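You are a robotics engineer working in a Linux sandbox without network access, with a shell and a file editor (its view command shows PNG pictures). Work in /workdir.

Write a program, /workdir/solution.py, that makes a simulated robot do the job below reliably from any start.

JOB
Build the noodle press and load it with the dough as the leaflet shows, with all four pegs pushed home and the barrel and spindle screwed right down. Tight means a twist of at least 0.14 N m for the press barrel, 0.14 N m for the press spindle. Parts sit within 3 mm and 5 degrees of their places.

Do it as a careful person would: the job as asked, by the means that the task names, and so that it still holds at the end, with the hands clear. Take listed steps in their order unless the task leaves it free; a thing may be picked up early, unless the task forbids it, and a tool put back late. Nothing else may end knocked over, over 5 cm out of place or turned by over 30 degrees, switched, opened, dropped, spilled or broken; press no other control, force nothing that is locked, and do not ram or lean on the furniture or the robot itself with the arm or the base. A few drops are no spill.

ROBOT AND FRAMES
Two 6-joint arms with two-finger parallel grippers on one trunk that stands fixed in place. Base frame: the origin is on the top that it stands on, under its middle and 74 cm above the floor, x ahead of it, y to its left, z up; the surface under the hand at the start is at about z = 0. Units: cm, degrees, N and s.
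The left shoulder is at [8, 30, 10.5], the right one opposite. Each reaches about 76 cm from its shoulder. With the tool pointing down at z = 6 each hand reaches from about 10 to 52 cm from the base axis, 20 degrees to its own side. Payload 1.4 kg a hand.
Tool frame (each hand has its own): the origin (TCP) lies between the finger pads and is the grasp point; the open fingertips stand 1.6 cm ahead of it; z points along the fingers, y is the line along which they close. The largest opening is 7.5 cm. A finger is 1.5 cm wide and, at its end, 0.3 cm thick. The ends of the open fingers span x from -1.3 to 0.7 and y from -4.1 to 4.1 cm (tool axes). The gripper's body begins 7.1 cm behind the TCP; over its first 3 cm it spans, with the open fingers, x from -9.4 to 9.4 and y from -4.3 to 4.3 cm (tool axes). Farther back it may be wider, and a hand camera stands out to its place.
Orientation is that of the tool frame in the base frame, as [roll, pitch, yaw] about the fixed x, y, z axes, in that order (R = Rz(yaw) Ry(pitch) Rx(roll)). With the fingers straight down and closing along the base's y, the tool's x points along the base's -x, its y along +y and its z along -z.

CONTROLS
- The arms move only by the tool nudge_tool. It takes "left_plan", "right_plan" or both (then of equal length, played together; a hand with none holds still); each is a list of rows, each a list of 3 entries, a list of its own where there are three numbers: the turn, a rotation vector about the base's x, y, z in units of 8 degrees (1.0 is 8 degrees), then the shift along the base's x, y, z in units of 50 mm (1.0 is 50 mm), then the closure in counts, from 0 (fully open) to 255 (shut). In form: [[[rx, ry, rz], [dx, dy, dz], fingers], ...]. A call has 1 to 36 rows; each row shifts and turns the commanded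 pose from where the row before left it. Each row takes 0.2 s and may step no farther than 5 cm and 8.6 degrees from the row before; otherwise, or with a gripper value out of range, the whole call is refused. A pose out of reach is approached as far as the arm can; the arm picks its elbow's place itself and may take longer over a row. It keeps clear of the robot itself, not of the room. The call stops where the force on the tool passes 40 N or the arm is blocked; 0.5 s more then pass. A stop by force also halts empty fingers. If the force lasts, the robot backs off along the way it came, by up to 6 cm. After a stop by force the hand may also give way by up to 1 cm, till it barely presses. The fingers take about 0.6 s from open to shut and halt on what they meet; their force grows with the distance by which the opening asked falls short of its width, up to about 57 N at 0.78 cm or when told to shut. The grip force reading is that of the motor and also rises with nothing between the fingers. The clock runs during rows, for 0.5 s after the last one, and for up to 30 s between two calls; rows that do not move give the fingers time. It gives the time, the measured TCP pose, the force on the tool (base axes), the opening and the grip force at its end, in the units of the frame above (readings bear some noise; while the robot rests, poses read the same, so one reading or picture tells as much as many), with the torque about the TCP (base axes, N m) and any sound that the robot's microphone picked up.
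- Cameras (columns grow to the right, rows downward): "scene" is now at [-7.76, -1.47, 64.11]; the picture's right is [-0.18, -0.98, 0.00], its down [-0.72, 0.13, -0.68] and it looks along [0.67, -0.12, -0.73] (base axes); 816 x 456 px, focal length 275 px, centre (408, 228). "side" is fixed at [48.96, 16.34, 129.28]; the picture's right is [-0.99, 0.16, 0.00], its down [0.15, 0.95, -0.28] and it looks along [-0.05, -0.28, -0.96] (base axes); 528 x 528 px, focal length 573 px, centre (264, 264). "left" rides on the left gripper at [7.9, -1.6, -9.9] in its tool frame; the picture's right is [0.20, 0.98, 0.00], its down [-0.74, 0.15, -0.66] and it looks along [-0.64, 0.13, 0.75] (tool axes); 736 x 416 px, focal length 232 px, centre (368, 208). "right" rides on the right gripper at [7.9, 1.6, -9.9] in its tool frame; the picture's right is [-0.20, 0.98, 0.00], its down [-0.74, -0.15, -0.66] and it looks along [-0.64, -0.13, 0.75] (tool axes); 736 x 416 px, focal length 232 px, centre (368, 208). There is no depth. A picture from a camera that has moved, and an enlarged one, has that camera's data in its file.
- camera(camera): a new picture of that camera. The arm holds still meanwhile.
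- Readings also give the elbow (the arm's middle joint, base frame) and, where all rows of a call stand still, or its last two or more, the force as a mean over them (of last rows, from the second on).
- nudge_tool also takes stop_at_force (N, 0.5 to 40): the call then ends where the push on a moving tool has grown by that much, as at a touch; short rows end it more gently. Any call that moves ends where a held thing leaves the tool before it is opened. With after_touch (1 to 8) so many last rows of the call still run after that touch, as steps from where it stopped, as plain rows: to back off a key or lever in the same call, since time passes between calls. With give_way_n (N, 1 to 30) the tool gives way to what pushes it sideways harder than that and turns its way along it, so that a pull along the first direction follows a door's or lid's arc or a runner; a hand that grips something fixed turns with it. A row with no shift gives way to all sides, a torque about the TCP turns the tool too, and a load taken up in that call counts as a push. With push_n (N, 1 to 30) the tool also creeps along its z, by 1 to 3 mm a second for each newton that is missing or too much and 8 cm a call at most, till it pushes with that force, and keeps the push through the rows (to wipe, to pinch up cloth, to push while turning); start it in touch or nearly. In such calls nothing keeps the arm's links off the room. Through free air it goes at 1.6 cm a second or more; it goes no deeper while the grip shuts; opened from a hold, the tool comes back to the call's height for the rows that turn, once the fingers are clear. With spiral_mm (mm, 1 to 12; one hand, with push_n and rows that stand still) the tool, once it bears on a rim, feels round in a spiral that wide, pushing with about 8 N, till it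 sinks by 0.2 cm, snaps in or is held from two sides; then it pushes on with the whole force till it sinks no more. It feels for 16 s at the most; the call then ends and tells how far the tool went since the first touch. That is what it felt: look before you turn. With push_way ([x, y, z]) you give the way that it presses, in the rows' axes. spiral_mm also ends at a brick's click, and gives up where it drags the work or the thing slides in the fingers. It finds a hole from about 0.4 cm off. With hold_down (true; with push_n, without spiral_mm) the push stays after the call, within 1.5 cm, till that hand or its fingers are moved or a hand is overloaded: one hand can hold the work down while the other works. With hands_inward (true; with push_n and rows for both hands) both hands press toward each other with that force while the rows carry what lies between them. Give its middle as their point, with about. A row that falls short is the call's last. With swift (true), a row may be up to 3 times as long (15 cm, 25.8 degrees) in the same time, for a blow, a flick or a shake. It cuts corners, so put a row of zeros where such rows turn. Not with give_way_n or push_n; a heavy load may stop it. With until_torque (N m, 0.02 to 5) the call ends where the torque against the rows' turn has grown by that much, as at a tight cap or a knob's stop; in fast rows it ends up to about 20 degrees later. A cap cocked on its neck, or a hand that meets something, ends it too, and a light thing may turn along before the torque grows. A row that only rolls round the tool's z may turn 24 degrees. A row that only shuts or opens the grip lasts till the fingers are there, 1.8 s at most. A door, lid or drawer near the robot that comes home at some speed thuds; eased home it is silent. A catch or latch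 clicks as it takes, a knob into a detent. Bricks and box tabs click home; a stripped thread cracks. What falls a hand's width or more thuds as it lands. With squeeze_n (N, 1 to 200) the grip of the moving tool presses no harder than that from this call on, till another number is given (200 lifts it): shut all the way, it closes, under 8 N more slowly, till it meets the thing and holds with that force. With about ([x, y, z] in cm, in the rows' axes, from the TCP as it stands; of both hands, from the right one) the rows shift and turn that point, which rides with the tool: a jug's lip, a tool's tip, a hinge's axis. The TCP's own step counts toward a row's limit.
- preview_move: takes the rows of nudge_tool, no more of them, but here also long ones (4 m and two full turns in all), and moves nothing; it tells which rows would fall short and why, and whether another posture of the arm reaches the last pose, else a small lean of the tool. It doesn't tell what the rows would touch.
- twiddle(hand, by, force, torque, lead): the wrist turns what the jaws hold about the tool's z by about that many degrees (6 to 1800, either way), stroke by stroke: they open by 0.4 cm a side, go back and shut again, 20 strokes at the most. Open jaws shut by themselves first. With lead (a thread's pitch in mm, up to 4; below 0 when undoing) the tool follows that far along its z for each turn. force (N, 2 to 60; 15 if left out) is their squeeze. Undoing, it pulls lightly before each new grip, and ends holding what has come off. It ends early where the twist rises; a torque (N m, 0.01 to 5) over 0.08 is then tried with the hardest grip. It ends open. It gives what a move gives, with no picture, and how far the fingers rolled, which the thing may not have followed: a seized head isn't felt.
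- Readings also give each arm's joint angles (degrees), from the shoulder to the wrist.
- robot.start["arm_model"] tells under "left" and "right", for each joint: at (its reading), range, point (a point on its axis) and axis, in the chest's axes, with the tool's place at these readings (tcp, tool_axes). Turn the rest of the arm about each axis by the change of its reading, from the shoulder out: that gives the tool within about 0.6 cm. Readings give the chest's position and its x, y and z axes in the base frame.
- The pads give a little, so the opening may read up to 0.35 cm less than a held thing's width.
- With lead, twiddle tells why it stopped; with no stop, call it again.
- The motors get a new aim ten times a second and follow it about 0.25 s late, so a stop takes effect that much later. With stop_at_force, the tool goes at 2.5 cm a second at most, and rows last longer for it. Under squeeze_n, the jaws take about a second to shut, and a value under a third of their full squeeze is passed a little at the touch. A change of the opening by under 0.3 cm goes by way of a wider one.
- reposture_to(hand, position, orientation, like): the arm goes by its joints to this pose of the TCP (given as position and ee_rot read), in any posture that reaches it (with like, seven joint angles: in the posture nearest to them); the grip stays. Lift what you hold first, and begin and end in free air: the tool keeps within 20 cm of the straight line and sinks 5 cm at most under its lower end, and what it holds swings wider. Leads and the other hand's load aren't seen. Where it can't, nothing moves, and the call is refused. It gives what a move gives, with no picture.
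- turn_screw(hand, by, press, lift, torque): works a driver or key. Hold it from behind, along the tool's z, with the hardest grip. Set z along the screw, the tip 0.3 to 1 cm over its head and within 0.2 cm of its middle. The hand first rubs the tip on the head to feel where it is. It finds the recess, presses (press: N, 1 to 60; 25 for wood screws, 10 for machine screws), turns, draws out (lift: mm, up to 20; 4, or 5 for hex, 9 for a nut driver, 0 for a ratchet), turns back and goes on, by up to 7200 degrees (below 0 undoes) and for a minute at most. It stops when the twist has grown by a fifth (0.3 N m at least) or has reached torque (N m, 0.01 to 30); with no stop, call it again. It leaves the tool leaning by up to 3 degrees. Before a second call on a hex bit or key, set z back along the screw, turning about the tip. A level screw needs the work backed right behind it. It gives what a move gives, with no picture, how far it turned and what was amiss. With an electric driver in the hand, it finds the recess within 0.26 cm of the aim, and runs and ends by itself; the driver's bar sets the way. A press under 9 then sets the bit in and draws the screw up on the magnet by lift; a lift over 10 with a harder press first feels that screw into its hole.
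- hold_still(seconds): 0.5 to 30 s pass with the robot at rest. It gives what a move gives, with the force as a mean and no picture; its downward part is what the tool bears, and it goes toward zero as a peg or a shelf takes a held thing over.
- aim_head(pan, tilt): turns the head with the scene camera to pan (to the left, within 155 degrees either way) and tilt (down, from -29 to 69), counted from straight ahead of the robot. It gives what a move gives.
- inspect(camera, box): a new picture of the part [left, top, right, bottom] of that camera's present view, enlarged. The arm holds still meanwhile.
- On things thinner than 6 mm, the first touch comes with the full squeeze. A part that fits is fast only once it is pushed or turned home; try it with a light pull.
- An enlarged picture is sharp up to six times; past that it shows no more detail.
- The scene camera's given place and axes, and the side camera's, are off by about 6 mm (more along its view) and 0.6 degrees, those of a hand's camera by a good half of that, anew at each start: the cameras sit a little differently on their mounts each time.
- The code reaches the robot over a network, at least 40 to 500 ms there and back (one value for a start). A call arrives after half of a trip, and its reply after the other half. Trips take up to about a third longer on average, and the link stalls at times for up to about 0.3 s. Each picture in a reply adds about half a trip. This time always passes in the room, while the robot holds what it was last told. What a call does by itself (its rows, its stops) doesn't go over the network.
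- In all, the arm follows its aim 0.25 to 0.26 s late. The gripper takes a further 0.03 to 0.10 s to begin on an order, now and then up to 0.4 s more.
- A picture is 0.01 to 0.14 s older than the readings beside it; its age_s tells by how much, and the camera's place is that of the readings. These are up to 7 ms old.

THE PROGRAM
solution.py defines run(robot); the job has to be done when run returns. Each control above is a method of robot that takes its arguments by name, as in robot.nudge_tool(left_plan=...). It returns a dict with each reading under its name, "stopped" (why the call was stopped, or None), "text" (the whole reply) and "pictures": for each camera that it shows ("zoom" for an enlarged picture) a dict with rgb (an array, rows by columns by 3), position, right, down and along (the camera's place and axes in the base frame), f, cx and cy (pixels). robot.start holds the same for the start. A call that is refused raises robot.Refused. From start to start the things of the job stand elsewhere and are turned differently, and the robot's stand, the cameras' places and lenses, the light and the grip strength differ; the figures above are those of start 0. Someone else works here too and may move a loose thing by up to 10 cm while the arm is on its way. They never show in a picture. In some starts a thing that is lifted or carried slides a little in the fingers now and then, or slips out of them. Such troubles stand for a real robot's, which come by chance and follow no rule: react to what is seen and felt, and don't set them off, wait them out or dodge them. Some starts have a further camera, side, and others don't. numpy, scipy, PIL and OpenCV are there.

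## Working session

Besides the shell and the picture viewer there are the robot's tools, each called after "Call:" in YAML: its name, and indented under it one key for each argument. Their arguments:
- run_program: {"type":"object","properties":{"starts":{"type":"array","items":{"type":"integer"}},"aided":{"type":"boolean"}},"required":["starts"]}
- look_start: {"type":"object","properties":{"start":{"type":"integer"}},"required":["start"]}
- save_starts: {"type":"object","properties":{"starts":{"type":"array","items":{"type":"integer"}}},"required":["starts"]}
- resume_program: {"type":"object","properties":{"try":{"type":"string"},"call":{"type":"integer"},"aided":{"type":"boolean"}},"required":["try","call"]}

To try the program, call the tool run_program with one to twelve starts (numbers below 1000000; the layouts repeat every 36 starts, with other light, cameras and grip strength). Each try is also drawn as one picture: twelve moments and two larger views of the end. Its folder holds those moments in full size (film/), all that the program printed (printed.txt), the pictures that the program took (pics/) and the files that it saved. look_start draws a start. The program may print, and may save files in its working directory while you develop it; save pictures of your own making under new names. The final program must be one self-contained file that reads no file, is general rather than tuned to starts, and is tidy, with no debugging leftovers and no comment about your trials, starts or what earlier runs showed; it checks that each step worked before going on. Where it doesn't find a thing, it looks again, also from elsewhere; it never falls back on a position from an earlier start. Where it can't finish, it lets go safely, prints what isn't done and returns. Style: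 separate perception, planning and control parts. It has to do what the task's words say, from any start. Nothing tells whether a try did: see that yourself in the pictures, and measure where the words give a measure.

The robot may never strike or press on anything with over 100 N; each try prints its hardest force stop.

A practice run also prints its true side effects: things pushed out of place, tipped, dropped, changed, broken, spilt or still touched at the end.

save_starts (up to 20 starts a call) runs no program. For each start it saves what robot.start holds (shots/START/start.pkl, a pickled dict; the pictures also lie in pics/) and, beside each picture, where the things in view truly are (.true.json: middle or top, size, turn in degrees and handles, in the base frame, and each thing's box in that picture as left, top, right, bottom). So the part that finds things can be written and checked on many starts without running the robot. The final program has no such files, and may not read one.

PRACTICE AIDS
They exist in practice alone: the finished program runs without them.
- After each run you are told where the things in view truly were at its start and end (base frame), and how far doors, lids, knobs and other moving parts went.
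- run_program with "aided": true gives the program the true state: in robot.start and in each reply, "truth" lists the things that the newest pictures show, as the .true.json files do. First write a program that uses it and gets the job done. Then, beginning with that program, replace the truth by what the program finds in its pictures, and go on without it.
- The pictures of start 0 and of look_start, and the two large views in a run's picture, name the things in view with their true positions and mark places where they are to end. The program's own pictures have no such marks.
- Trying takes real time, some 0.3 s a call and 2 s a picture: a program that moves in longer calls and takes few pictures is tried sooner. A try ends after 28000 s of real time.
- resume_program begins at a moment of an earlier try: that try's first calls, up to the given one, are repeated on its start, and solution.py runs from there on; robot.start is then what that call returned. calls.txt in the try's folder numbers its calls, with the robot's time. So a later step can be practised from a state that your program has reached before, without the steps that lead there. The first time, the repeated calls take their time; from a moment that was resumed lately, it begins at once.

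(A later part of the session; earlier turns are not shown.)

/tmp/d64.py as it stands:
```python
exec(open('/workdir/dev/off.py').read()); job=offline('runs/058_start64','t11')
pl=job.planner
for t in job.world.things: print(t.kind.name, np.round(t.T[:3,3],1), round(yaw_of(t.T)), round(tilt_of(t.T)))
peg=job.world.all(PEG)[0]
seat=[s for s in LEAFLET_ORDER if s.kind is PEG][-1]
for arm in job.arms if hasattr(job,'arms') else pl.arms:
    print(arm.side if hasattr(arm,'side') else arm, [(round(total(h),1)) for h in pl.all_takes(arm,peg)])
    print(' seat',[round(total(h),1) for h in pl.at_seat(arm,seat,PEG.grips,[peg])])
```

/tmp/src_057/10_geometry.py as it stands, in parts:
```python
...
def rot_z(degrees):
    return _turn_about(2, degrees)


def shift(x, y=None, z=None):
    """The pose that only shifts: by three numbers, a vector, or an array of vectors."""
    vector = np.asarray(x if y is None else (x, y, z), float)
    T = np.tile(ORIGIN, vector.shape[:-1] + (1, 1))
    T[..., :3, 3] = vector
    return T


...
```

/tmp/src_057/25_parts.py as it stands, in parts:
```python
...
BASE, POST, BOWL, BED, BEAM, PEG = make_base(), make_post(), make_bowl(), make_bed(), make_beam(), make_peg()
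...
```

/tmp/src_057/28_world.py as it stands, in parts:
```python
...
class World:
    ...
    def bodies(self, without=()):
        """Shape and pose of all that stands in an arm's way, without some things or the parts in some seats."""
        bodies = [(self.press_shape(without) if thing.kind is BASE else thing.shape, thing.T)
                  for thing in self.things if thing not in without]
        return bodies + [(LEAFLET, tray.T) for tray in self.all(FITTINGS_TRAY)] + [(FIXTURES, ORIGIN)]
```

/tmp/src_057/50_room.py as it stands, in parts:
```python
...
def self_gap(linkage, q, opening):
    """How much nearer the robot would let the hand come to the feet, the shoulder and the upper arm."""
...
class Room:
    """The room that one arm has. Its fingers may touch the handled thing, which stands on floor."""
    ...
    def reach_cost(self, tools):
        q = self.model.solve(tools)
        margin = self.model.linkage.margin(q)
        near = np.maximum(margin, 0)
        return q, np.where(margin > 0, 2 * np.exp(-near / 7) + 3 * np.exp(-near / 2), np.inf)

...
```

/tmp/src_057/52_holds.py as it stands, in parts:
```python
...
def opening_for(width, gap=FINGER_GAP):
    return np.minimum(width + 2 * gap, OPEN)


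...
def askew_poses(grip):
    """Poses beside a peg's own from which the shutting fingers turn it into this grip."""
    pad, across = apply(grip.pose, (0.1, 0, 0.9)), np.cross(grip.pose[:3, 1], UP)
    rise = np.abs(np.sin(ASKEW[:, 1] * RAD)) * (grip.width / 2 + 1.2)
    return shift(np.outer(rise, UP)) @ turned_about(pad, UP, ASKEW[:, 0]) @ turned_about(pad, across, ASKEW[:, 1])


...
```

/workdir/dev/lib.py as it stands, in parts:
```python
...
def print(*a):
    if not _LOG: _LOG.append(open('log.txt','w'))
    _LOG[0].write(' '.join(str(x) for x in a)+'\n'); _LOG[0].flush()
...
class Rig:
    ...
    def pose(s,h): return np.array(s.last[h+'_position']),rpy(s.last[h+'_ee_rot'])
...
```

```bash
cd /workdir; cat src/80_job.py
```

```text
# ======================================================================
# Control: building the press
# ======================================================================

class Fitting:
    """A held part on its way into a seat; distances count from the seat, along the entry."""

    def __init__(self, arm, press, seat, hold):
        self.arm, self.press, self.seat, self.part = arm, press, seat, arm.held
        self.place = shift(-seat.offset(seat.drop)) @ inverse(press.T) @ hold.part
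        self.back = inverse(hold.tool) @ hold.back
        self.standoff = seat.travel + STANDOFF
        self.aside = np.zeros(3)

    @property
    def entry(self):
        return self.press.T[:3, :3] @ self.seat.entry

    def part_at(self, distance):
        return shift(self.aside) @ self.press.T @ shift(self.seat.offset(distance)) @ self.place

    def tool_at(self, distance):
        return self.part_at(distance) @ inverse(self.part.T)

    def distance(self):
        return ((self.arm.tool @ self.part.T)[:3, 3] - self.part_at(0)[:3, 3]) @ self.entry

    def nose(self, distance):
        """The corners of the part's leading end."""
        corners = self.part.shape.vertices()
        depth = corners @ self.place[:3, :3].T @ self.seat.entry
        return apply(self.part_at(distance), corners[depth < depth.min() + 2.9])

    def aim_beyond(self, eye, amount):
        """Aims so much farther from a camera than the seat seems to be; its distance is what a picture shows least."""
        sight = unit((self.part_at(0)[:3, 3] - eye) * (1, 1, 0))
        self.aside = amount * (sight - (sight @ self.entry) * self.entry)

    def focus(self):
        """Points round the spot where part and press meet."""
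        return np.r_[self.nose(self.standoff), self.nose(self.standoff - 3)]


class Screwing:
    """A threaded part on the press and the hand that turns it; headings count in the base's frame."""

    def __init__(self, world, seat, turning):
        self.world, self.seat, self.arm, self.grip = world, seat, turning.arm, turning.grip
        self.first, self.last = turning.heading, turning.heading - turning.span
        self.middle = turning.heading - turning.span / 2
        self.opening = opening_for(self.grip.width, 0.6)

    @property
    def place(self):
        return self.world.seated[self.seat]

    def height(self):
        return self.place[2, 3] - self.seat.pose[2, 3]

    def tool_at(self, heading):
        return self.world.one(BASE).T @ shift(self.place[:3, 3]) @ rot_z(heading) @ self.grip.pose

    def heading(self):
        fingers = (inverse(self.world.one(BASE).T) @ self.arm.tool)[:3, 2]
        return self.middle + wrap(azimuth(fingers) - self.middle)

    def arc_to(self, heading):
        return self.tool_at(np.linspace(self.heading(), heading, 12)[1:])

    def start(self):
        """The heading at which the next stroke begins, and how wide the part is between the fingers there."""
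        if self.seat.kind is not SPINDLE:
            return self.first, self.grip.width
        bar = yaw_of(self.place)
        knob = self.first - max(0.0, (self.first - bar + 12) % 180 - 24)
        ends = self.first - max(0.0, (self.first - bar + 96) % 180 - 6)
        return max((knob, 3.0), (ends, self.grip.width))

    def note_turn(self, degrees):
        sunk = min(PITCH * degrees / 360, max(self.height(), 0))
        self.world.set_seat(self.seat, shift(-sunk * UP) @ self.place @ rot_z(-degrees))


class Builder(Hands):
    """The skills that put the parts together."""
    SNUG, TIGHT = 0.18, 0.2      # N m: where a stroke stops, and what counts as tight for all the reading's error
    PEG_HOME = 3.25              # a peg's head and its post together are no wider than this
    AIMS = 0, -0.5, 0.35, -0.85, 0.6      # cm beyond a narrow seat, try after try; a blocked part skids outward

    @property
    def press(self):
        return self.world.one(BASE)

    def carry_base(self, move):
        """Carries the base level and just over the table, since its ring gives little to hold."""
        arm, base, way = move.arm, move.part, move.put
        start = base.T
        self.pick(arm, base, move.take)
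        tools = way @ inverse(start) @ move.take.part @ inverse(base.T)
        arm.trace(shift(HOVER * UP) @ tools, 0.25)
        arm.slide(shift(0.6 * UP) @ tools[-1], 0.15)
        arm.slide(shift(-0.1 * UP) @ tools[-1], 0.1, False)
        self.release(arm, shift(BACK_OFF * UP) @ tools[-1], FINGER_GAP)
        base.T = way[-1]
        self.world.things.append(base)
        if not self.eyes.look(arm, base):
            raise Mishap('the base is not where it was set down', base)

    def place_base(self):
        """Brings the base to the site, where both arms reach round it."""
        if not self.press:
            raise Mishap('the base is not found')
        for _ in range(12):
            way = self.planner.way_for_base()
            move, turn = distance_between(way[0], way[-1])
            arrived = move < 1.5 and turn < 6
            obstacles = self.planner.in_the_way(way[:1] if arrived else way)
            if obstacles:
                self.make(self.planner.move_off_site(obstacles[0]))
            elif arrived:
                self.planner.site, self.planner.reserved = self.press.T, self.press.T[None]
                return
            else:
                self.carry_base(self.planner.move_along(way))
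        raise Mishap('the base does not get to its site')

    def take_for(self, seat):
        """Takes a part so that it can go into this seat; gives the arm that holds it."""
        for _ in range(6):
            try:
                move = self.planner.move_to_seat(seat)
            except Stuck:
                for part in self.world.all(seat.kind):
                    self.examine(part)
                move = self.planner.move_to_seat(seat)
            self.make(move)
            if move.arm.held:
                return move.arm
        raise Mishap('the %s was not got into the hand' % seat.name)

    def line_up(self, fitting, beyond):
        """Looks and corrects till the part waits right before its seat; fails if it has slid in the fingers."""
        arm, seat, grip = fitting.arm, fitting.seat, fitting.arm.grip
        for again in range(4):
            before = self.press.centre
            if not (self.eyes.look_from_head(arm, fitting.focus()) if arm.grip.blind
                    else self.eyes.look(arm, self.press, fitting.focus())):
                raise Mishap('the %s and its place are not both in sight' % seat.name)
            if again and length(self.press.centre - before) > 0.7:
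                raise Mishap('the press shifts as the %s comes near' % seat.name)
            if arm.grip is not grip:
                return False
            fitting.aim_beyond((self.eyes.scene.T if grip.blind else arm.tool @ arm.model.mount)[:3, 3], beyond)
            if arm.off(fitting.tool_at(fitting.distance())) < 0.35:
                break
            arm.settle(fitting.tool_at(fitting.standoff), 0.25)
        arm.settle(fitting.tool_at(seat.travel + 0.45), 0.11, 4)
        return True

    def wiggle(self, fitting, distance):
        """Circles and rocks the part a little while it is pushed toward a distance."""
        across, nose = unit(np.cross(fitting.entry, self.press.T[:3, 1])), fitting.nose(distance)
        rock = min(3.0, 40 / length(np.ptp(nose, axis=0)))
        tools = []
        for angle in range(0, 721, 30):
            swell = np.sin(angle / 4 * RAD)
            aside, axis = apply(turned_about((0, 0, 0), fitting.entry, np.array([angle, -angle])), [across])[:, 0]
            tools.append(shift(0.6 * swell * aside) @ turned_about(nose.mean(0), axis, rock * min(2 * swell, 1)))
        tools = np.array(tools) @ fitting.tool_at(distance)
        if fitting.arm.reaches(tools).any():
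            fitting.arm.trace(tools[fitting.arm.reaches(tools)], 0.15, False)

    def push_in(self, fitting):
        """Brings the part from the standoff to where it is let go; tells whether it got there."""
        arm, seat = fitting.arm, fitting.seat
        step, beyond = (0.5, 0.0) if seat.kind is PEG else (3.0, 0.3)
        snug = 0.13 if seat.kind is DIE else seat.slack
        stops = [*np.arange(seat.travel - 1, seat.drop + 0.2 * step, -step), seat.drop - beyond]
        for stop in stops:
            arm.slide(fitting.tool_at(stop), 0.12 if stop in (stops[0], stops[-1]) else 0.25, False)
            if fitting.distance() > max(stop + 0.35, seat.drop + snug):
                self.wiggle(fitting, max(stop - 0.3, fitting.distance() - 1.0))
                arm.slide(fitting.tool_at(stop), 0.12, False)
            if fitting.distance() > max(stop + 0.35, seat.drop + seat.slack):
                return False
        lag = fitting.distance() - seat.drop
        if seat.kind is PEG and lag > 0.12:
            arm.slide(fitting.tool_at(seat.drop - lag), 0.12, False)
        return True

    def lower_dough(self, fitting):
        """Lowers the dough into the barrel's mouth; tells whether it hangs straight there, or has slid on in."""
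        arm, grip, drop = fitting.arm, fitting.arm.grip, fitting.seat.drop
        try:
            arm.slide(fitting.tool_at(drop), 0.12, False)
        except Mishap as stop:
            if LOST not in str(stop):
                raise
            return True
        return self.eyes.look(arm, None, fitting.nose(drop)) and arm.grip is grip and fitting.distance() < drop + 0.6

    @staticmethod
    def draw_back(fitting):
        """Takes a blocked part back to the standoff; tells whether it came. One that sticks is left where it was."""
        arm, blocked = fitting.arm, fitting.distance()
        for distance in np.linspace(blocked, fitting.standoff, int((fitting.standoff - blocked) / 1.5) + 2)[1:]:
            arm.slide(fitting.tool_at(distance), 0.25, False)
            if fitting.distance() < distance - 0.7:
                arm.slide(fitting.tool_at(blocked), 0.15, False)
                return False
        return True

    def insert(self, arm, seat):
        """Brings the held part into its seat, and keeps hold of it."""
        grip = fitting = None
        aims = np.multiply(self.AIMS, seat.kind in (POST, BED, DIE, BEAM, SPINDLE))
        aims += 0.1 * (seat.kind in (DIE, SPINDLE))
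        for _ in range(6):
            if arm.grip is not grip:
                grip = arm.grip
                hold, = self.planner.at_seat(arm, seat, [grip])
                if np.isinf(hold.cost):
                    raise Mishap('the %s cannot be fitted as it is held' % seat.name)
                fitting = Fitting(arm, self.press, seat, hold)
                self.travel(arm, arm.model.solve(fitting.tool_at(fitting.standoff)))
            if self.line_up(fitting, aims[0]):
                entered = self.lower_dough(fitting) if seat.kind is DOUGH else self.push_in(fitting)
                if entered or not self.draw_back(fitting):
                    return fitting
                aims = np.roll(aims, -1)
        raise Mishap('the %s does not go in' % seat.name)

    def let_go(self, fitting):
        arm, seat = fitting.arm, fitting.seat
        tool = fitting.tool_at(max(fitting.distance(), seat.drop))
        arm.slide(tool, 0.15, False)
        self.release(arm, tool @ fitting.back, 0.5)

    def start_thread(self, fitting):
        """Gives a threaded part its first turn, as far as the arm can go in this grip."""
        arm, tool = fitting.arm, fitting.tool_at(fitting.distance() - 0.2)
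        tools = turned_about(fitting.part_at(0)[:3, 3], UP, -np.arange(0, 61, 5.0)) @ tool
        room = Room(arm.model, self.planner.bodies(arm), [(fitting.part.shape, fitting.part_at(fitting.seat.drop))])
        costs = sum(room.cost(tools[1:] @ end, opening_for(arm.grip.width, 0.5)) for end in (ORIGIN, fitting.back))
        count = np.isfinite(np.cumsum(costs)).sum()
        if count > 2:
            arm.trace(tools[:count - 1], 0.5, False)
            fitting.place = fitting.place @ rot_z(-5.0 * (count - 2))

    def push_home(self, seat):
        """Pinches a peg's head and its post together, so that no force is left over to shift the press."""
        arm, hold = self.planner.pinch_for(seat)
        tool, back, peg = (inverse(self.press.T) @ T for T in (hold.tool, hold.back, hold.part))
        self.travel(arm, arm.model.solve(hold.back), OPEN)
        focus = apply(hold.part @ shift(np.outer((-2.5, 0), (1, 0, 0))), PEG.skin).reshape(-1, 3)
        if not self.eyes.look(arm, self.press, focus):
            raise Mishap('the %s is not in sight' % seat.name)
        tool, back = self.press.T @ tool, self.press.T @ back
        inward = -self.press.T[:3, :3] @ seat.entry
        arm.settle(moved(tool, 0.5 * step_between(tool, back)), 0.2, 2)
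        arm.settle(tool, 0.15, 2)
        arm.slide(shift((0.6 + seat.distance(peg)) * inward) @ tool, 0.15, False)
        arm.shut(25)
        arm.shut(45)
        width = arm.opening
        arm.open(OPEN)
        arm.slide(tool, 0.3)
        arm.slide(back)
        if width < self.PEG_HOME - 0.6:
            self.world.set_seat(seat, None)
            raise Mishap('the %s is not in its post' % seat.name)
        if width > self.PEG_HOME:
            raise Mishap('the %s is not home' % seat.name)
        self.world.set_seat(seat, seat.pose)

    def follow_thread(self, arm, seat):
        """Looks how far a threaded part has turned and sunk."""
        doubts = [spread((1, 1, 0.01), (0.15, 0.15, 0.2)), spread((2, 2, 0.01), (0.3, 0.3, 0.5))]
        T = self.eyes.look_at_seat(arm, seat, self.world.seated[seat], doubts)
        if T is None:
            raise Mishap('the %s is not seen on its thread' % seat.name)
        self.world.set_seat(seat, level(T))

    def stroke(self, screwing, squeeze):
        """Turns the part till the hand's range ends or the part resists; gives the twist that it then bears."""
        arm, start = screwing.arm, screwing.heading()
        arm.shut(squeeze)
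        try:
            arm.trace(screwing.arc_to(screwing.last), 0.8 if screwing.height() > 0.2 else 0.5, False,
                      until_torque=self.SNUG)
        except Mishap as stop:
            if 'torque' not in str(stop):
                raise
            arm.trace(screwing.arc_to(screwing.heading() - 5), 0.2, False)
        twist, turn = arm.torque[2], start - screwing.heading()
        arm.open(screwing.opening)
        screwing.note_turn(turn)
        return twist - arm.torque[2]

    def screw_down(self, seat):
        """Turns a part stroke by stroke till it is right down and tight."""
        screwing = Screwing(self.world, seat, self.planner.turning_for(seat))
        arm, firmness, tight = screwing.arm, 1.0, 0
        self.travel(arm, arm.model.solve(screwing.tool_at(screwing.middle) @ shift(0, 0, -BACK_OFF)), screwing.opening)
        self.follow_thread(arm, seat)
        arm.slide(screwing.tool_at(screwing.middle))
        try:
            for count in range(45):
                arm.trace(screwing.arc_to(screwing.start()[0]), 0.9)
                if seat.kind is SPINDLE or count % 3 == 0 or tight:
                    self.follow_thread(arm, seat)
                heading, width = screwing.start()
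                if abs(heading - screwing.heading()) > 4:
                    arm.trace(screwing.arc_to(heading), 0.9)
                if arm.off(screwing.tool_at(heading)) > 0.3:
                    arm.settle(screwing.tool_at(heading), 0.25, 2)
                twist = self.stroke(screwing, firmness * 80 / width)
                tight = tight + 1 if twist > self.TIGHT else 0
                if tight == 2:
                    break
                if not tight and twist > 0.1 and screwing.height() < 0.15:
                    firmness = min(1.25 * firmness, 2.0)
        finally:
            arm.open(screwing.opening)
            arm.trace(screwing.arc_to(screwing.middle), 0.9)
            arm.slide(arm.tool @ shift(0, 0, -BACK_OFF))
        self.follow_thread(arm, seat)
        if tight < 2 or screwing.height() > 0.25:
            raise Mishap('the %s is not right down and tight' % seat.name)

    def check_seat(self, arm, seat, place):
        """Looks at a seat. A part that sits right there counts as fitted, one that sits wrong as loose."""
        if seat.kind is DOUGH:
            self.park(arm)
            found = self.eyes.find_dough()
        else:
            doubts = [spread(2, 0.2), spread(5, 0.6), spread(8, 1.0)]
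            if seat.kind is POST:
                doubts = [spread((0.7, 0.7, 0.5), (0.1, 0.1, rise)) for rise in (0.2, 0.8)]
            if seat.kind is PEG:      # seen end-on it hardly shows its lean, but it lies on a board
                doubts = [spread((1, 1, turn), (move, move, 0.06)) for turn, move in ((2, 0.2), (5, 0.6), (10, 1.0))]
            found = self.eyes.look_at_seat(arm, seat, place, doubts)
        self.world.set_seat(seat, None)
        if found is not None and seat.holds(found):
            along = seat.distance(found) * (seat.kind is PEG or seat.kind in TURNING_GRIPS)
            turn = yaw_of(found) * (seat.kind is SPINDLE)
            self.world.set_seat(seat, shift(along * seat.entry) @ seat.pose @ rot_z(turn))
        elif found is not None:
            self.world.things.append(Thing(seat.kind, self.press.T @ found))

    def visit_seat(self, seat):
        """Checks a seat with an empty hand."""
        arm, hold = self.planner.view_of(seat)
        if seat.kind is not DOUGH:
            self.travel(arm, arm.model.solve(hold.back), opening_for(hold.grip.width))
        expected = shift(seat.offset(seat.drop * (seat.kind is not DOUGH))) @ seat.pose
        self.check_seat(arm, seat, self.world.seated.get(seat, expected))

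    def fit_part(self, seat):
        arm = self.take_for(seat)
        fitting = self.insert(arm, seat)
        if seat.kind in TURNING_GRIPS:
            self.start_thread(fitting)
        distance = {PEG: fitting.distance(), DOUGH: 0.0}.get(seat.kind, seat.drop)
        place = shift(distance * seat.entry) @ fitting.place
        self.let_go(fitting)
        self.world.set_seat(seat, place)
        self.check_seat(arm, seat, place)
        if seat not in self.world.seated:
            raise Mishap('the %s does not sit right' % seat.name)

    def do_step(self, seat):
        if seat not in self.world.seated:
            self.fit_part(seat)
        if seat.kind is PEG:
            self.push_home(seat)
        if seat.kind in TURNING_GRIPS:
            self.screw_down(seat)


class Job(Builder):
    """The leaflet's steps in their order; turning the spindle works the upper pegs loose, so they come up again."""
    STEPS = LEAFLET_ORDER + [seat for seat in LEAFLET_ORDER if seat.kind is PEG and seat.pose[2, 3] > BEAM_Z]
    TRIES = 9
    TROUBLES = Mishap, Stuck, ValueError      # the last is raised by a fit or a plan that has no solution

    def __init__(self, robot):
        super().__init__(robot)
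        self.steps_left = list(self.STEPS)

    def insist(self, step, seat=None):
        """Does a step; after a mishap it takes stock and tries again."""
        self.planner.shunned, trouble = [], None
        for _ in range(self.TRIES):
            try:
                if trouble:
                    self.take_stock(seat, getattr(trouble, 'suspect', None))
                return step(seat) if seat else step()
            except self.TROUBLES as error:
                trouble = error
                self.report(error)
        raise Stuck(str(trouble))

    @staticmethod
    def report(trouble):
        print('Taking stock: %s.' % trouble)

    def take_stock(self, seat, suspect):
        """Gets both hands empty and out of the way, and looks where everything is."""
        self.clear_hands()
        if suspect in self.world.things:
            self.world.distrust(suspect)
        spots = self.eyes.review_table()
        if not self.press:
            self.search(*spots)
        if seat and self.press and (seat in self.world.seated or seat.kind in self.world.missing()):
            self.visit_seat(seat)
            if self.world.missing():
                self.clear_hands()
                spots = self.eyes.review_table()
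        self.search(*spots)
        if not self.press:
            raise Mishap('the base is not found')

    def survey_table(self):
        """Maps the table from the head; gives the spots on it, and which of them are hidden."""
        self.fold_arms()
        for pan, tilt in ((0, 55), (8, 48), (-8, 62)):
            self.robot.aim_head(pan=pan, tilt=tilt)
            spots = self.eyes.map_table()
            if len(self.world.trays()) == 2:
                return spots
        raise Stuck('the trays are not found')

    def get_ready(self):
        spots = self.survey_table()
        self.insist(self.calibrate_arms)
        self.insist(lambda: self.search(*spots))
        self.insist(self.planner.choose_site)

    def build(self):
        self.get_ready()
        self.insist(self.place_base)
        self.assemble()

    def assemble(self):
        while self.steps_left:
            self.insist(self.do_step, self.steps_left[0])
            del self.steps_left[0]

    def withdraw(self):
        """Sets down what is held and takes both hands away."""
        for _ in range(3):
            try:
                return self.clear_hands()
            except self.TROUBLES as error:
                self.report(error)
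        print('The hands could not be taken clear.')
```

```bash
cd /workdir; export OMP_NUM_THREADS=1; cat src/22_hand.py; cat >> /tmp/d64.py <<'E'
for T in (peg.T, shift(5.8,-16.2,0)@rot_z(118)):
  print(np.round(T[:3,3],1))
  for arm in pl.arms:
    room=Room(arm.model,pl.bodies(arm,[peg]),[(PEG.shape,T)],0.0)
    for g in PEG.grips+PEG.spare:
        tools=T@askew_poses(g)@g.pose
        q,c=room.reach_cost(tools)
        ok=np.isfinite(c)
        if ok.any():
            gaps,h=room.gaps(q[ok],opening_for(g.width))
            k=gaps.min(1).argmax()
            print(arm.side,g.width,np.round(g.pose[:3,2],2),ok.sum(),np.round(gaps[k],2),np.round(h[k],2),np.round(self_gap(arm.model.linkage,q[ok],opening_for(g.width))[k],2),np.round(q[ok][k]))
E
python /tmp/d64.py | tail -n +10
```

```text
# ======================================================================
# Models: the hand and the arm
# ======================================================================

OPEN = 7.5
FINGER_FRONT = [(0.65, 1.55, 0.3), (0.6, -1.2, 0.8), (0.6, -5.2, 2.45), (0.6, -6.2, 2.5)]    # x, z, thickness
FINGER_BACK = [(-0.45, 1.55, 0.3), (-1.4, 0.5, 0.4), (-3.0, -1.25, 0.7), (-6.0, -3.6, 1.6), (-9.4, -4.8, 2.4)]


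def finger_outline():
    """The edges of the open fingers that their own camera sees against the background."""
    shape = Shape(0.17)
    for side in (-1, 1):
        for chain in ([(0.594, 0.405, 1.0), (0.623, 0.785, -1.216), (0.597, 2.461, -5.2)],
                      [(-1.4, 0.009, 0.515), (-3.0, 0.106, -1.253), (-5.0, 0.252, -3.5)]):
            points = (np.array(chain) + [0, OPEN / 2, 0]) * [1, side, 1]
                shape.line(a, b)
        shape.mark([[0.703, side * (OPEN / 2 + 0.214), 1.39]], [0, 1, 0], 4.0)
    shape.corners.append(shape.points)
    return shape


def hand_shape(opening):
    """The hand's bulk, as far as it hides things from cameras."""
    shape = Shape().block((-9.5, -4.4, -8.2), (0.8, 4.4, -6.2)).block((-7.6, -3.2, -20), (-1.2, 3.2, -8.2))
    for side in (-1, 1):
        for outline in (FINGER_FRONT[:2] + FINGER_BACK[:3], FINGER_FRONT[1:] + FINGER_BACK[2:]):
            shape.solid([(x, side * (opening / 2 + t * k), z) for x, z, t in outline for k in (0, 1)])
    return shape


def _finger_points():
    """Points on the edges of the finger on the side of +y, with the hand shut."""
    chains = [along([(x, k * t, z) for x, z, t in edge], spacing)
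              for edge, spacing in ((FINGER_FRONT, 1.0), (FINGER_BACK, 1.1)) for k in (0, 1)]
    chains.append(along([(0.6, 2.5, -6), (-9.4, 2.5, -6)], 1.5))
    chains.append(along([(-1.0, 0.75, -1.0), (-3.0, 1.7, -3.6), (-5.0, 2.3, -5.0)], 1.3))
    return np.concatenate(chains)


FINGER_POINTS = _finger_points()
PALM_BALLS = np.concatenate([      # x, y, z, radius
    along([(0, -3.6, -7.2, 1), (0, 3.6, -7.2, 1), (-8.7, 3.6, -7.2, 1), (-8.7, -3.6, -7.2, 1),
           (-1.5, -3.6, -7.2, 1)], 2),
    along([(-4.4, 0, -10, 3.3), (-4.4, 0, -17, 3.3)], 2.5), [(-8, 0, -9.2, 2)]])
LINK_BALLS = {      # by the joint that carries them
    1: along([(0, 0, 13, 4.3), (-1, 0, 26.4, 5.2)], 5),
    2: along([(-5, 0, 1, 4.8), (-6, 0, 12, 3.9), (-6, 0, 24.5, 3.9)], 4),
    3: np.array([(0, 0, 3.5, 4.0), (0, 0, 7.4, 3.8), (-4.5, 0, 7.4, 3.9), (-7.5, 0, 7.4, 3.9)])}
CAMERA_PLACE = np.array([7.9, 1.6, -9.9])      # on the right hand; the left one is its mirror image


def camera_balls(place):
    """Balls round a hand camera at this place in the tool frame, and round its stalk."""
    centre = np.asarray(place) + [0.7, 0, -0.8]
    return np.r_[along([(0, 0, -11.8, 0.9), np.r_[centre + [-1.5, 0, -0.3], 0.9]], 2), [np.r_[centre, 1.7]]]


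def spare_height(T, opening):
    """How much lower a hand with its tool at T could be over a surface; only the fingertips may come close."""
    finger = np.c_[FINGER_POINTS + [0, opening / 2, 0], np.where(FINGER_POINTS[:, 2] > -1.5, -0.3, 0)]
    balls = np.r_[finger, finger * [1, -1, 1, 1], PALM_BALLS, camera_balls(CAMERA_PLACE * [1, 0, 1])]
    return np.min(apply(T, balls[:, :3])[:, 2] - balls[:, 3]) - 0.38


class Linkage:
    """One arm's six joints, as its motors read them."""
    LOW = np.array([-148.0, -88, 2, -88, 2, -118])
    HIGH = np.array([173.0, 118, 175, 88, 178, 118])
    UPPER_ARM, FOREARM, WRIST = 26.4, np.array([-6, 0, 24.5]), 7.4
    TOOL = np.array([4.4, 0, 16.62])
    CROOK = np.arctan2(6, 24.5) / RAD

    def __init__(self, side):
        self.sign = 1 if side == 'left' else -1
        self.foot = np.array([6, 30 * self.sign, 10.5])

    def frames(self, q):
        """The frame behind each joint, and the tool's, for one posture or many."""
        q, s = np.asarray(q, float), self.sign
        frames = [shift(self.foot) @ rot_z(-s * q[..., 0])]
        for link in (shift(2, 0, 0) @ rot_y(q[..., 1]), shift(0, 0, self.UPPER_ARM) @ rot_y(q[..., 2]),
                     shift(self.FOREARM) @ rot_y(q[..., 3]), shift(0, 0, self.WRIST) @ rot_x(s * (90 - q[..., 4])),
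                     rot_z(-s * q[..., 5]), shift(self.TOOL)):
            frames.append(frames[-1] @ link)
        return frames

    def tool(self, q):
        return self.frames(q)[-1]

    def axes(self, q):
        """Direction and a point of each joint's axis, and the tool's pose."""
        frames = self.frames(q)
        picks = zip(frames, (2, 1, 1, 1, 0, 2), (-self.sign, 1, 1, 1, -self.sign, -self.sign))
        directions = np.stack([sign * frame[..., :3, column] for frame, column, sign in picks], -2)
        return directions, np.stack([frame[..., :3, 3] for frame in frames[:6]], -2), frames[6]

    def solve(self, T):
        """Joint angles for tool poses; not numbers where the arm is too short."""
        wrist = T[..., :3, 3] - T[..., :3, :3] @ self.TOOL - self.foot
        heading = np.arctan2(wrist[..., 1], wrist[..., 0]) / RAD
        M = rot_z(-heading) @ T
        swing = np.arcsin(np.clip(-M[..., 1, 2], -1, 1)) / RAD
        pitch = (np.arctan2(M[..., 0, 2], M[..., 2, 2]) / RAD + 60) % 360 - 60
        N = rot_x(-swing) @ rot_y(-pitch) @ M
        roll = np.arctan2(N[..., 1, 0], N[..., 0, 0]) / RAD
        out = np.hypot(wrist[..., 0], wrist[..., 1]) - 2 - self.WRIST * np.sin(pitch * RAD)
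        up = wrist[..., 2] - self.WRIST * np.cos(pitch * RAD)
        a, b = self.UPPER_ARM, length(self.FOREARM)
        with np.errstate(invalid='ignore'):
            bend = np.arccos((out ** 2 + up ** 2 - a * a - b * b) / (2 * a * b))
        shoulder = (np.arctan2(out, up) - np.arctan2(b * np.sin(bend), a + b * np.cos(bend))) / RAD
        elbow = bend / RAD + self.CROOK
        return np.stack([-self.sign * heading, shoulder, elbow, pitch - shoulder - elbow,
                         90 - self.sign * swing, -self.sign * roll], -1)

    def margin(self, q):
        """Degrees left to the nearest limit or singular posture."""
        lean = np.cumsum(q[..., 1:4], -1) * RAD
        out = (2 + self.UPPER_ARM * np.sin(lean[..., 0]) + self.WRIST * np.sin(lean[..., 2])
               + length(self.FOREARM) * np.sin(lean[..., 1] - self.CROOK * RAD))
        free = np.minimum(q - self.LOW, self.HIGH - q).min(-1)
        free = np.min([free, q[..., 2] - self.CROOK - 10, 2 * (out - 9), 84 - abs(q[..., 4] - 90)], 0)
        return np.nan_to_num(free, nan=-99.0)

    def gravity(self, q, load):
        """About the torque (N m) of the arm's weight and of a load (N) at each joint."""
        directions, points, tool = self.axes(q)
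        tip = tool[..., :3, 3]
        weights = [(1, points[..., 1:3, :].mean(-2), 12.8), (2, points[..., 2:4, :].mean(-2), 9.8),
                   (3, points[..., 3:5, :].mean(-2), 4.4), (4, points[..., 4, :], 3.9),
                   (5, tip - 9 * tool[..., :3, 2], 6.4), (5, tip, load)]
        torque = np.zeros(points.shape[:-1])
        for joint, centre, weight in weights:
            lever = np.cross(centre[..., None, :] - points, -UP * weight) / 100
            torque[..., :joint + 1] += np.sum(lever * directions, -1)[..., :joint + 1]
        return torque
[  4.5 -16.1   0. ]
left 1.55 [-0.26  0.   -0.97] 2 [ 0.3   2.07 -0.86 -4.16] [ 0.32  2.73  5.63 13.04] -0.71 [  98.   37.   82.   54.  103. -118.]
left 1.55 [-0.  0. -1.] 4 [ 0.66  1.87 -1.09  1.24] [ 0.33  3.56  7.66 14.65] -0.94 [82. 49. 58. 66. 82. 47.]
left 1.55 [-0.34  0.   -0.94] 15 [ 1.03  0.84 -0.63  1.23] [ 0.33  3.49  7.36 15.38] -0.48 [87. 35. 83. 42. 94. 40.]
left 1.55 [-0.57  0.   -0.82] 15 [ 0.99  2.5  -0.46 -0.84] [ 0.33  3.08  4.64 14.38] -0.31 [ 91.  26. 100.  22. 106.  41.]
left 1.55 [ 0.   -0.53 -0.85] 3 [ 1.38  3.   -1.09 -2.41] [ 1.05  3.9   6.05 15.4 ] -0.94 [ 95.  40.  72.  61. 122.  95.]
left 1.55 [ 0.   -0.64 -0.77] 3 [ 1.38  3.   -1.12 -4.24] [ 1.05  3.62  4.17 14.49] -0.97 [ 98.  43.  70.  65. 130. 100.]
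left 1.55 [ 0.   -0.73 -0.68] 1 [ 1.38  3.   -1.15 -5.86] [ 1.05  3.33  2.47 13.16] -1.0 [101.  46.  67.  69. 137. 104.]
left 1.55 [ 0.    0.53 -0.85] 13 [1.44 2.1  0.07 1.28] [ 1.05  3.9   5.5  15.4 ] 0.22 [ 88.  27.  97.  26.  78. -37.]
left 1.55 [ 0.    0.64 -0.77] 12 [1.38 3.   0.19 1.91] [ 1.05  3.62  3.63 14.49] 0.34 [ 85.  23. 105.  15.  72. -37.]
left 1.55 [ 0.    0.73 -0.68] 12 [1.38 3.   0.29 2.55] [ 1.05  3.33  1.92 13.43] 0.44 [ 83.  21. 112.   4.  66. -37.]
left 1.55 [-0.47  0.   -0.88] 3 [ 0.73  1.53 -0.6  -5.91] [ 0.33  1.35  2.84 10.84] -0.45 [ 101.   29.  103.   28.  111. -116.]
left 1.55 [-0.    0.34 -0.94] 7 [ 1.38  3.   -0.32  3.  ] [ 1.05  2.97  5.09 13.07] -0.17 [ 78.  32.  92.  42.  72. 105.]
left 1.55 [ 0. -0. -1.] 6 [ 1.38  3.   -0.5   2.58] [ 1.05  4.28  8.38 15.48] -0.35 [ 85.  35.  81.  56.  93. 111.]
left 1.55 [ 0.   -0.28 -0.96] 4 [ 1.38  3.   -0.92 -0.2 ] [ 1.05  4.28  8.23 16.16] -0.77 [ 90.  40.  71.  64. 107. 102.]
left 1.55 [-0.   -0.34 -0.94] 3 [ 1.38  3.   -1.4  -5.63] [ 1.05  2.96  5.08 13.03] -1.25 [101.  53.  55.  72. 112. -65.]
left 1.55 [ 0.  0. -1.] 8 [ 1.38  3.   -1.23 -1.78] [ 1.05  4.27  8.38 15.48] -1.08 [ 94.  39.  75.  57.  90. -87.]
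left 1.55 [ 0.    0.28 -0.96] 12 [ 1.38  1.91 -0.66 -0.7 ] [ 1.05  4.28  8.23 16.16] -0.51 [ 91.  37.  77.  49.  84. -48.]
left 0.93 [-0.34  0.   -0.94] 3 [ 2.34  0.71 -0.02 -5.57] [ 0.22  2.27  4.61 12.13] 1.55 [ 102.   33.   92.   48.  108. -115.]
left 0.93 [-0.  0. -1.] 11 [ 1.91  3.   -0.59  1.49] [ 0.23  3.46  7.51 14.6 ] -0.44 [83. 44. 68. 62. 82. 48.]
left 0.93 [-0.34  0.   -0.94] 15 [2.19 3.   0.52 0.69] [ 0.23  3.39  7.21 15.23] 0.67 [ 89.  31.  89.  42. 100.  54.]
left 0.93 [-0.34  0.   -0.94] 3 [ 2.99  0.81  0.4  -5.93] [ 0.23  2.14  4.21 11.84] 2.35 [ 104.   39.   81.   62.  112. -113.]
left 0.93 [ 0.  0. -1.] 1 [ 2.58  1.66  1.13 -3.85] [ 0.23  3.45  7.5  13.35] 1.28 [  97.   47.   62.   81.   94. -118.]
left 0.93 [ 0.34 -0.   -0.94] 1 [ 1.93  2.48 -1.09  1.04] [ 0.23  2.15  4.22 11.05] -0.94 [79. 63. 38. 88. 68. 40.]
left 0.93 [-0.  0. -1.] 11 [ 2.4  3.  -0.2  1.5] [ 0.23  3.46  7.51 14.6 ] -0.05 [83. 42. 72. 60. 82. 49.]
left 0.93 [-0.34  0.   -0.94] 15 [2.9  3.   1.09 0.28] [ 0.23  3.39  7.21 15.23] 1.24 [ 90.  29.  91.  41. 100.  55.]
right 1.55 [-0.26  0.   -0.97] 15 [ 1.57  0.82 -1.23  1.71] [ 0.33  2.6   5.27 10.81] -1.08 [ 76.   1. 134.  67.  85. -14.]
right 1.55 [ 0.  0. -1.] 15 [ 0.82  2.38 -2.33  2.01] [ 0.33  3.55  7.66 13.83] -2.18 [ 80. -14. 142.  63.  83. -36.]
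right 1.55 [ 0.34  0.   -0.94] 12 [ 1.04  3.   -2.64  3.  ] [ 0.33  3.49  7.37 15.36] -2.49 [ 63. -30. 150.  61.  69. -49.]
right 1.55 [ 0.57  0.   -0.82] 5 [ 1.22  1.98 -2.57  0.58] [ 0.33  3.08  4.65 14.36] -2.42 [ 45. -35. 154.  64.  54. -67.]
right 1.55 [ 0.68  0.   -0.73] 5 [ 1.33  1.25 -2.42 -0.67] [ 0.33  2.78  2.74 12.57] -2.27 [ 33. -33. 156.  67.  47. -80.]
right 1.55 [ 0.73  0.   -0.68] 4 [ 1.29  0.97 -2.4  -0.97] [ 0.33  2.61  1.76 11.21] -2.25 [ 27. -30. 157.  69.  44. -88.]
right 1.55 [ 0.26 -0.   -0.97] 6 [ 0.71 -0.5  -2.58  1.67] [ 0.33  2.6   5.27 11.5 ] -2.43 [ 36. -23. 152.  67.  77.  86.]
right 1.55 [-0.  0. -1.] 5 [ 0.91 -2.3  -2.56  1.63] [ 0.33  3.56  7.66 13.45] -2.41 [ 53. -29. 151.  71.  86. 118.]
right 1.55 [-0.34  0.   -0.94] 1 [ 0.8   2.27 -2.63  2.36] [ 0.33  3.49  7.35 13.02] -2.48 [ 80. -15. 142.  75. 105. 117.]
right 1.55 [ 0.   -0.53 -0.85] 9 [ 1.38  2.43 -0.87  2.6 ] [ 1.05  3.9   5.49 15.39] -0.72 [109. -38. 153.  64. 123.  64.]
right 1.55 [ 0.   -0.64 -0.77] 6 [ 1.38  1.93 -1.39  2.56] [ 1.05  3.61  3.62 14.45] -1.24 [120. -38. 155.  66. 132.  76.]
right 1.55 [ 0.   -0.73 -0.68] 4 [ 1.38  3.   -1.47  3.  ] [1.05 3.33 1.91 9.92] -1.32 [121. -13. 146.  78. 132. 117.]
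right 1.55 [ 0.    0.53 -0.85] 1 [ 1.38  3.   -2.7   3.  ] [ 1.05  3.9   6.06 12.2 ] -2.55 [  63.  -10.  139.   80.   67. -117.]
right 1.55 [-0.47  0.   -0.88] 15 [ 1.57 -0.01 -0.8  -1.01] [0.33 1.35 2.84 7.02] -0.44 [ 79.  14. 127.  73.  87. -12.]
right 1.55 [ 0.47 -0.   -0.88] 6 [ 0.81 -0.42 -2.32  1.63] [0.33 1.35 2.85 8.18] -2.17 [ 22. -15. 154.  65.  68.  70.]
right 1.55 [-0.    0.34 -0.94] 15 [ 1.44  3.   -0.35  1.99] [ 1.05  2.96  5.09 10.11] -0.2 [ 75.   5. 130.  71.  93.  24.]
right 1.55 [ 0. -0. -1.] 15 [ 1.38  2.91 -0.73  1.52] [ 1.05  4.27  8.38 14.76] -0.58 [ 82. -15. 141.  63.  99.  29.]
right 1.55 [ 0.   -0.28 -0.96] 13 [ 1.38  3.   -0.79  2.15] [ 1.05  4.28  8.22 16.14] -0.64 [ 92. -32. 149.  60. 108.  36.]
right 1.55 [-0.   -0.34 -0.94] 9 [ 1.38  3.   -2.04  3.  ] [ 1.05  2.96  5.08 10.62] -1.89 [118. -10. 144.  69. 104. -59.]
right 1.55 [ 0.  0. -1.] 7 [ 1.38  3.   -2.03  1.02] [ 1.05  4.27  8.38 14.06] -1.88 [100. -22. 146.  71.  91. -90.]
right 1.55 [ 0.    0.28 -0.96] 5 [ 1.38  3.   -2.29  2.7 ] [ 1.05  4.28  8.23 14.08] -2.14 [  82.  -18.  142.   76.   79. -109.]
right 0.93 [-0.34  0.   -0.94] 15 [ 2.27  1.25 -0.63  1.94] [ 0.23  2.14  4.21 10.4 ] -0.48 [116.  -4. 141.  61. 109. -24.]
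right 0.93 [ 0.  0. -1.] 15 [ 2.82  0.45 -0.4  -0.09] [ 0.23  3.45  7.51 13.74] -0.25 [ 84. -10. 139.  61.  82. -32.]
right 0.93 [ 0.34  0.   -0.94] 15 [ 2.27  1.7  -1.05  3.  ] [ 0.23  3.39  7.21 15.21] -0.9 [ 71. -23. 146.  60.  68. -57.]
right 0.93 [ 0.34 -0.   -0.94] 6 [ 1.55  2.4  -1.49  3.  ] [ 0.23  2.15  4.22 10.2 ] -1.34 [ 43. -13. 149.  64.  73.  79.]
right 0.93 [-0.  0. -1.] 5 [ 1.91  3.   -1.1   3.  ] [ 0.23  3.46  7.51 13.18] -0.95 [ 64. -18. 145.  67.  89. 100.]
right 0.93 [-0.34  0.   -0.94] 15 [2.99 0.81 0.13 1.87] [ 0.23  2.14  4.21 10.4 ] 0.28 [116.  -2. 139.  61. 109. -24.]
right 0.93 [ 0.  0. -1.] 15 [ 2.86  0.08 -0.83 -0.36] [ 0.23  3.45  7.5  14.59] -0.68 [105. -21. 147.  54.  99. -26.]
right 0.93 [ 0.34  0.   -0.94] 15 [ 3.    0.81 -0.25  3.  ] [ 0.23  3.39  7.21 15.21] -0.1 [ 74. -21. 146.  58.  68. -54.]
right 0.93 [ 0.34 -0.   -0.94] 6 [ 1.93  2.48 -1.46  3.  ] [ 0.23  2.15  4.22 10.33] -1.31 [ 46. -13. 149.  63.  72.  82.]
right 0.93 [-0.  0. -1.] 4 [ 2.4   3.   -0.87  3.  ] [ 0.23  3.46  7.51 13.19] -0.72 [ 66. -17. 144.  67.  88. 103.]
[  5.8 -16.2   0. ]
left 1.55 [-0.  0. -1.] 4 [ 0.68  0.78 -0.85  1.08] [ 0.31  3.54  7.64 13.61] -0.7 [81. 55. 47. 73. 81. 33.]
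left 1.55 [-0.34  0.   -0.94] 15 [ 1.02  0.16 -0.62  2.47] [ 0.31  3.47  7.35 15.36] -0.29 [84. 36. 81. 42. 88. 23.]
left 1.55 [-0.57  0.   -0.82] 15 [ 0.92  2.69 -0.5   0.14] [ 0.31  3.06  4.63 14.36] -0.35 [ 90.  26. 100.  22. 105.  40.]
left 1.55 [ 0.   -0.53 -0.85] 3 [ 1.37  3.   -0.81 -1.56] [ 1.03  3.88  6.04 15.38] -0.66 [ 94.  40.  73.  60. 122.  93.]
left 1.55 [ 0.   -0.64 -0.77] 3 [ 1.37  3.   -0.87 -3.36] [ 1.03  3.6   4.16 14.48] -0.72 [ 97.  42.  71.  63. 130.  98.]
left 1.55 [ 0.   -0.73 -0.68] 2 [ 1.37  3.   -0.92 -4.97] [ 1.03  3.31  2.46 13.35] -0.77 [ 99.  45.  68.  67. 137. 102.]
left 1.55 [ 0.    0.53 -0.85] 13 [1.38 1.76 0.31 2.17] [ 1.03  3.88  5.48 15.38] 0.46 [ 86.  27.  96.  26.  77. -39.]
left 1.55 [ 0.    0.64 -0.77] 12 [1.37 2.98 0.79 2.9 ] [ 1.03  3.6   3.61 14.47] 0.94 [ 84.  23. 105.  15.  70. -39.]
left 1.55 [ 0.    0.73 -0.68] 12 [1.2  3.   0.92 3.  ] [ 1.03  3.31  2.46 13.41] 1.07 [ 76.  30.  96.  24.  50. -33.]
left 1.55 [-0.47  0.   -0.88] 3 [ 0.7   1.37 -0.7  -5.04] [ 0.31  1.33  2.82 10.82] -0.55 [  99.   28.  104.   28.  110. -117.]
left 1.55 [-0.    0.34 -0.94] 7 [1.37 3.   0.27 3.  ] [ 1.03  2.95  5.07 13.05] 0.42 [ 76.  33.  90.  43.  72. 103.]
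left 1.55 [ 0. -0. -1.] 6 [1.36 3.   0.04 2.58] [ 1.03  4.26  8.36 15.46] 0.19 [ 83.  36.  80.  56.  92. 110.]
left 1.55 [ 0.   -0.28 -0.96] 5 [ 1.37  3.   -0.16 -0.33] [ 1.03  4.26  8.21 15.74] -0.01 [ 89.  43.  66.  70. 108. 117.]
left 1.55 [-0.   -0.34 -0.94] 3 [ 1.37  3.   -1.39 -4.93] [ 1.03  2.95  5.07 13.06] -1.24 [100.  52.  57.  71. 112. -67.]
left 1.55 [ 0.  0. -1.] 8 [ 1.36  3.   -0.97 -0.86] [ 1.03  4.26  8.36 15.46] -0.82 [ 93.  39.  75.  57.  90. -89.]
left 1.55 [ 0.    0.28 -0.96] 12 [ 1.37  2.92 -0.42  0.15] [ 1.03  4.26  8.21 16.14] -0.27 [ 88.  37.  77.  51.  79. -65.]
left 0.93 [-0.34  0.   -0.94] 3 [ 2.22 -0.03 -0.91 -4.74] [ 0.21  2.13  4.19 12.18] 1.43 [  98.   26.  104.   33.  103. -117.]
left 0.93 [-0.  0. -1.] 10 [1.83 3.   0.07 1.42] [ 0.21  3.44  7.49 14.59] 0.22 [81. 45. 67. 62. 82. 47.]
left 0.93 [-0.34  0.   -0.94] 15 [2.12 3.   0.8  1.65] [ 0.21  3.37  7.19 15.21] 0.95 [88. 31. 89. 41. 99. 52.]
left 0.93 [-0.34  0.   -0.94] 3 [ 3.   -0.72 -1.61 -5.22] [ 0.21  2.13  4.19 12.18] 2.24 [  99.   24.  106.   33.  103. -116.]
left 0.93 [-0.  0. -1.] 11 [2.33 3.   0.36 1.45] [ 0.21  3.44  7.49 14.59] 0.51 [82. 42. 71. 61. 82. 47.]
left 0.93 [-0.34  0.   -0.94] 15 [2.82 3.   1.29 1.22] [ 0.21  3.37  7.19 15.21] 1.44 [88. 29. 91. 40. 99. 53.]
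right 1.55 [-0.26  0.   -0.97] 15 [ 1.5   1.31 -0.87  3.  ] [ 0.31  2.58  5.25 10.76] -0.72 [ 73.   1. 134.  67.  86. -17.]
right 1.55 [ 0.  0. -1.] 15 [ 1.2   3.   -1.75  3.  ] [ 0.31  3.54  7.64 13.92] -1.49 [ 71. -13. 142.  62.  82. -29.]
right 1.55 [ 0.34  0.   -0.94] 12 [ 0.96  3.   -2.36  3.  ] [ 0.31  3.47  7.35 15.34] -2.21 [ 58. -27. 149.  61.  68. -55.]
right 1.55 [ 0.57  0.   -0.82] 7 [ 1.15  1.65 -2.39  1.27] [ 0.31  3.06  4.63 14.06] -2.24 [ 40. -31. 153.  64.  54. -73.]
right 1.55 [ 0.68  0.   -0.73] 5 [ 1.25  0.98 -2.29  0.33] [ 0.31  2.76  2.72 12.06] -2.14 [ 29. -28. 154.  68.  47. -86.]
right 1.55 [ 0.73  0.   -0.68] 4 [ 1.27  0.74 -2.22  0.11] [ 0.31  2.59  1.74 10.74] -2.07 [ 24. -25. 155.  70.  44. -93.]
right 1.55 [ 0.26 -0.   -0.97] 6 [ 0.65  2.28 -2.1   3.  ] [ 0.31  2.58  5.25 11.13] -1.95 [ 37. -14. 147.  66.  79.  73.]
right 1.55 [-0.  0. -1.] 5 [ 0.84 -1.65 -2.21  2.29] [ 0.31  3.54  7.64 13.39] -2.06 [ 49. -26. 150.  71.  87. 113.]
right 1.55 [-0.34  0.   -0.94] 1 [ 0.72  2.96 -1.95  3.  ] [ 0.31  3.47  7.34 13.15] -1.8 [ 76. -15. 142.  74. 106. 113.]
right 1.55 [ 0.   -0.53 -0.85] 8 [ 1.37  2.09 -0.43  2.15] [ 1.03  3.88  5.48 15.37] -0.28 [102. -41. 154.  61. 123.  56.]
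right 1.55 [ 0.   -0.64 -0.77] 6 [ 1.37  3.   -0.95  0.82] [ 1.03  3.6   3.61 11.63] -0.8 [105. -14. 144.  76. 126. 111.]
right 1.55 [ 0.   -0.73 -0.68] 3 [ 1.37  3.   -1.77  3.  ] [ 1.03  3.31  1.9  10.35] -1.62 [117. -16. 148.  76. 134. 111.]
right 1.55 [-0.47  0.   -0.88] 15 [ 1.5   0.41 -0.39  0.45] [0.31 1.33 2.82 6.99] -0.24 [ 76.  14. 126.  74.  88. -15.]
right 1.55 [ 0.47 -0.   -0.88] 7 [ 0.7   1.12 -1.88  3.  ] [0.31 1.33 2.82 7.76] -1.73 [ 26.  -5. 147.  66.  71.  61.]
right 1.55 [-0.    0.34 -0.94] 15 [1.42 3.   0.41 3.  ] [ 1.03  2.95  5.07 10.11] 0.56 [ 72.   6. 130.  71.  94.  21.]
right 1.55 [ 0. -0. -1.] 15 [ 1.36  3.   -0.07  3.  ] [ 1.03  4.26  8.36 14.84] 0.08 [ 78. -15. 141.  63. 100.  25.]
right 1.55 [ 0.   -0.28 -0.96] 15 [ 1.37  3.   -0.22  3.  ] [ 1.03  4.26  8.21 16.12] -0.07 [ 85. -29. 148.  61. 108.  42.]
right 1.55 [-0.   -0.34 -0.94] 6 [ 1.37  3.   -2.3   2.32] [ 1.03  2.95  5.07 10.73] -2.15 [114. -12. 146.  68. 105. -63.]
right 1.55 [ 0.  0. -1.] 6 [ 1.36  3.   -1.66  0.42] [ 1.03  4.26  8.36 14.04] -1.51 [ 93. -20. 144.  70.  90. -85.]
right 1.55 [ 0.    0.28 -0.96] 4 [ 1.37  3.   -1.32  3.  ] [ 1.03  4.26  8.21 13.95] -1.17 [  77.  -17.  141.   76.   80. -113.]
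right 0.93 [-0.34  0.   -0.94] 15 [ 2.19  1.01 -0.44  0.7 ] [ 0.21  2.13  4.19 10.54] -0.29 [112.  -6. 143.  60. 110. -28.]
right 0.93 [ 0.  0. -1.] 15 [ 2.74  0.99 -0.34  1.31] [ 0.21  3.44  7.49 13.65] -0.19 [ 80.  -9. 139.  61.  83. -36.]
right 0.93 [ 0.34  0.   -0.94] 15 [ 2.42  3.   -0.68  3.  ] [ 0.21  3.37  7.19 15.19] -0.53 [ 65. -25. 148.  57.  69. -47.]
right 0.93 [ 0.34 -0.   -0.94] 6 [ 1.54  2.23 -0.64  3.  ] [ 0.21  2.13  4.19 10.05] -0.49 [ 39. -11. 147.  64.  74.  75.]
right 0.93 [-0.  0. -1.] 5 [ 1.83  3.   -0.84  3.  ] [ 0.21  3.44  7.49 13.15] -0.69 [ 59. -16. 144.  67.  90.  96.]
right 0.93 [-0.34  0.   -0.94] 1 [ 2.12  3.   -0.69  1.73] [ 0.21  3.37  7.18 12.86] -0.5 [ 80. -11. 139.  73. 105. 117.]
right 0.93 [-0.34  0.   -0.94] 15 [ 2.91  0.31 -0.13  0.65] [ 0.21  2.13  4.19 10.53] 0.33 [112.  -4. 141.  60. 110. -27.]
right 0.93 [ 0.  0. -1.] 15 [ 3.    0.1  -0.22  0.64] [ 0.21  3.44  7.49 13.68] 0.52 [ 82.  -8. 137.  61.  82. -34.]
right 0.93 [ 0.34  0.   -0.94] 15 [ 2.97  1.59 -0.26  3.  ] [ 0.21  3.37  7.19 15.12] -0.11 [ 69. -20. 145.  59.  68. -59.]
right 0.93 [ 0.34 -0.   -0.94] 6 [ 1.91  2.46 -0.42  3.  ] [ 0.21  2.13  4.19 10.17] -0.27 [ 42. -10. 147.  63.  73.  78.]
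right 0.93 [-0.  0. -1.] 5 [ 2.33  3.   -0.21  3.  ] [ 0.21  3.44  7.49 13.16] -0.06 [ 62. -15. 144.  66.  89.  99.]
```

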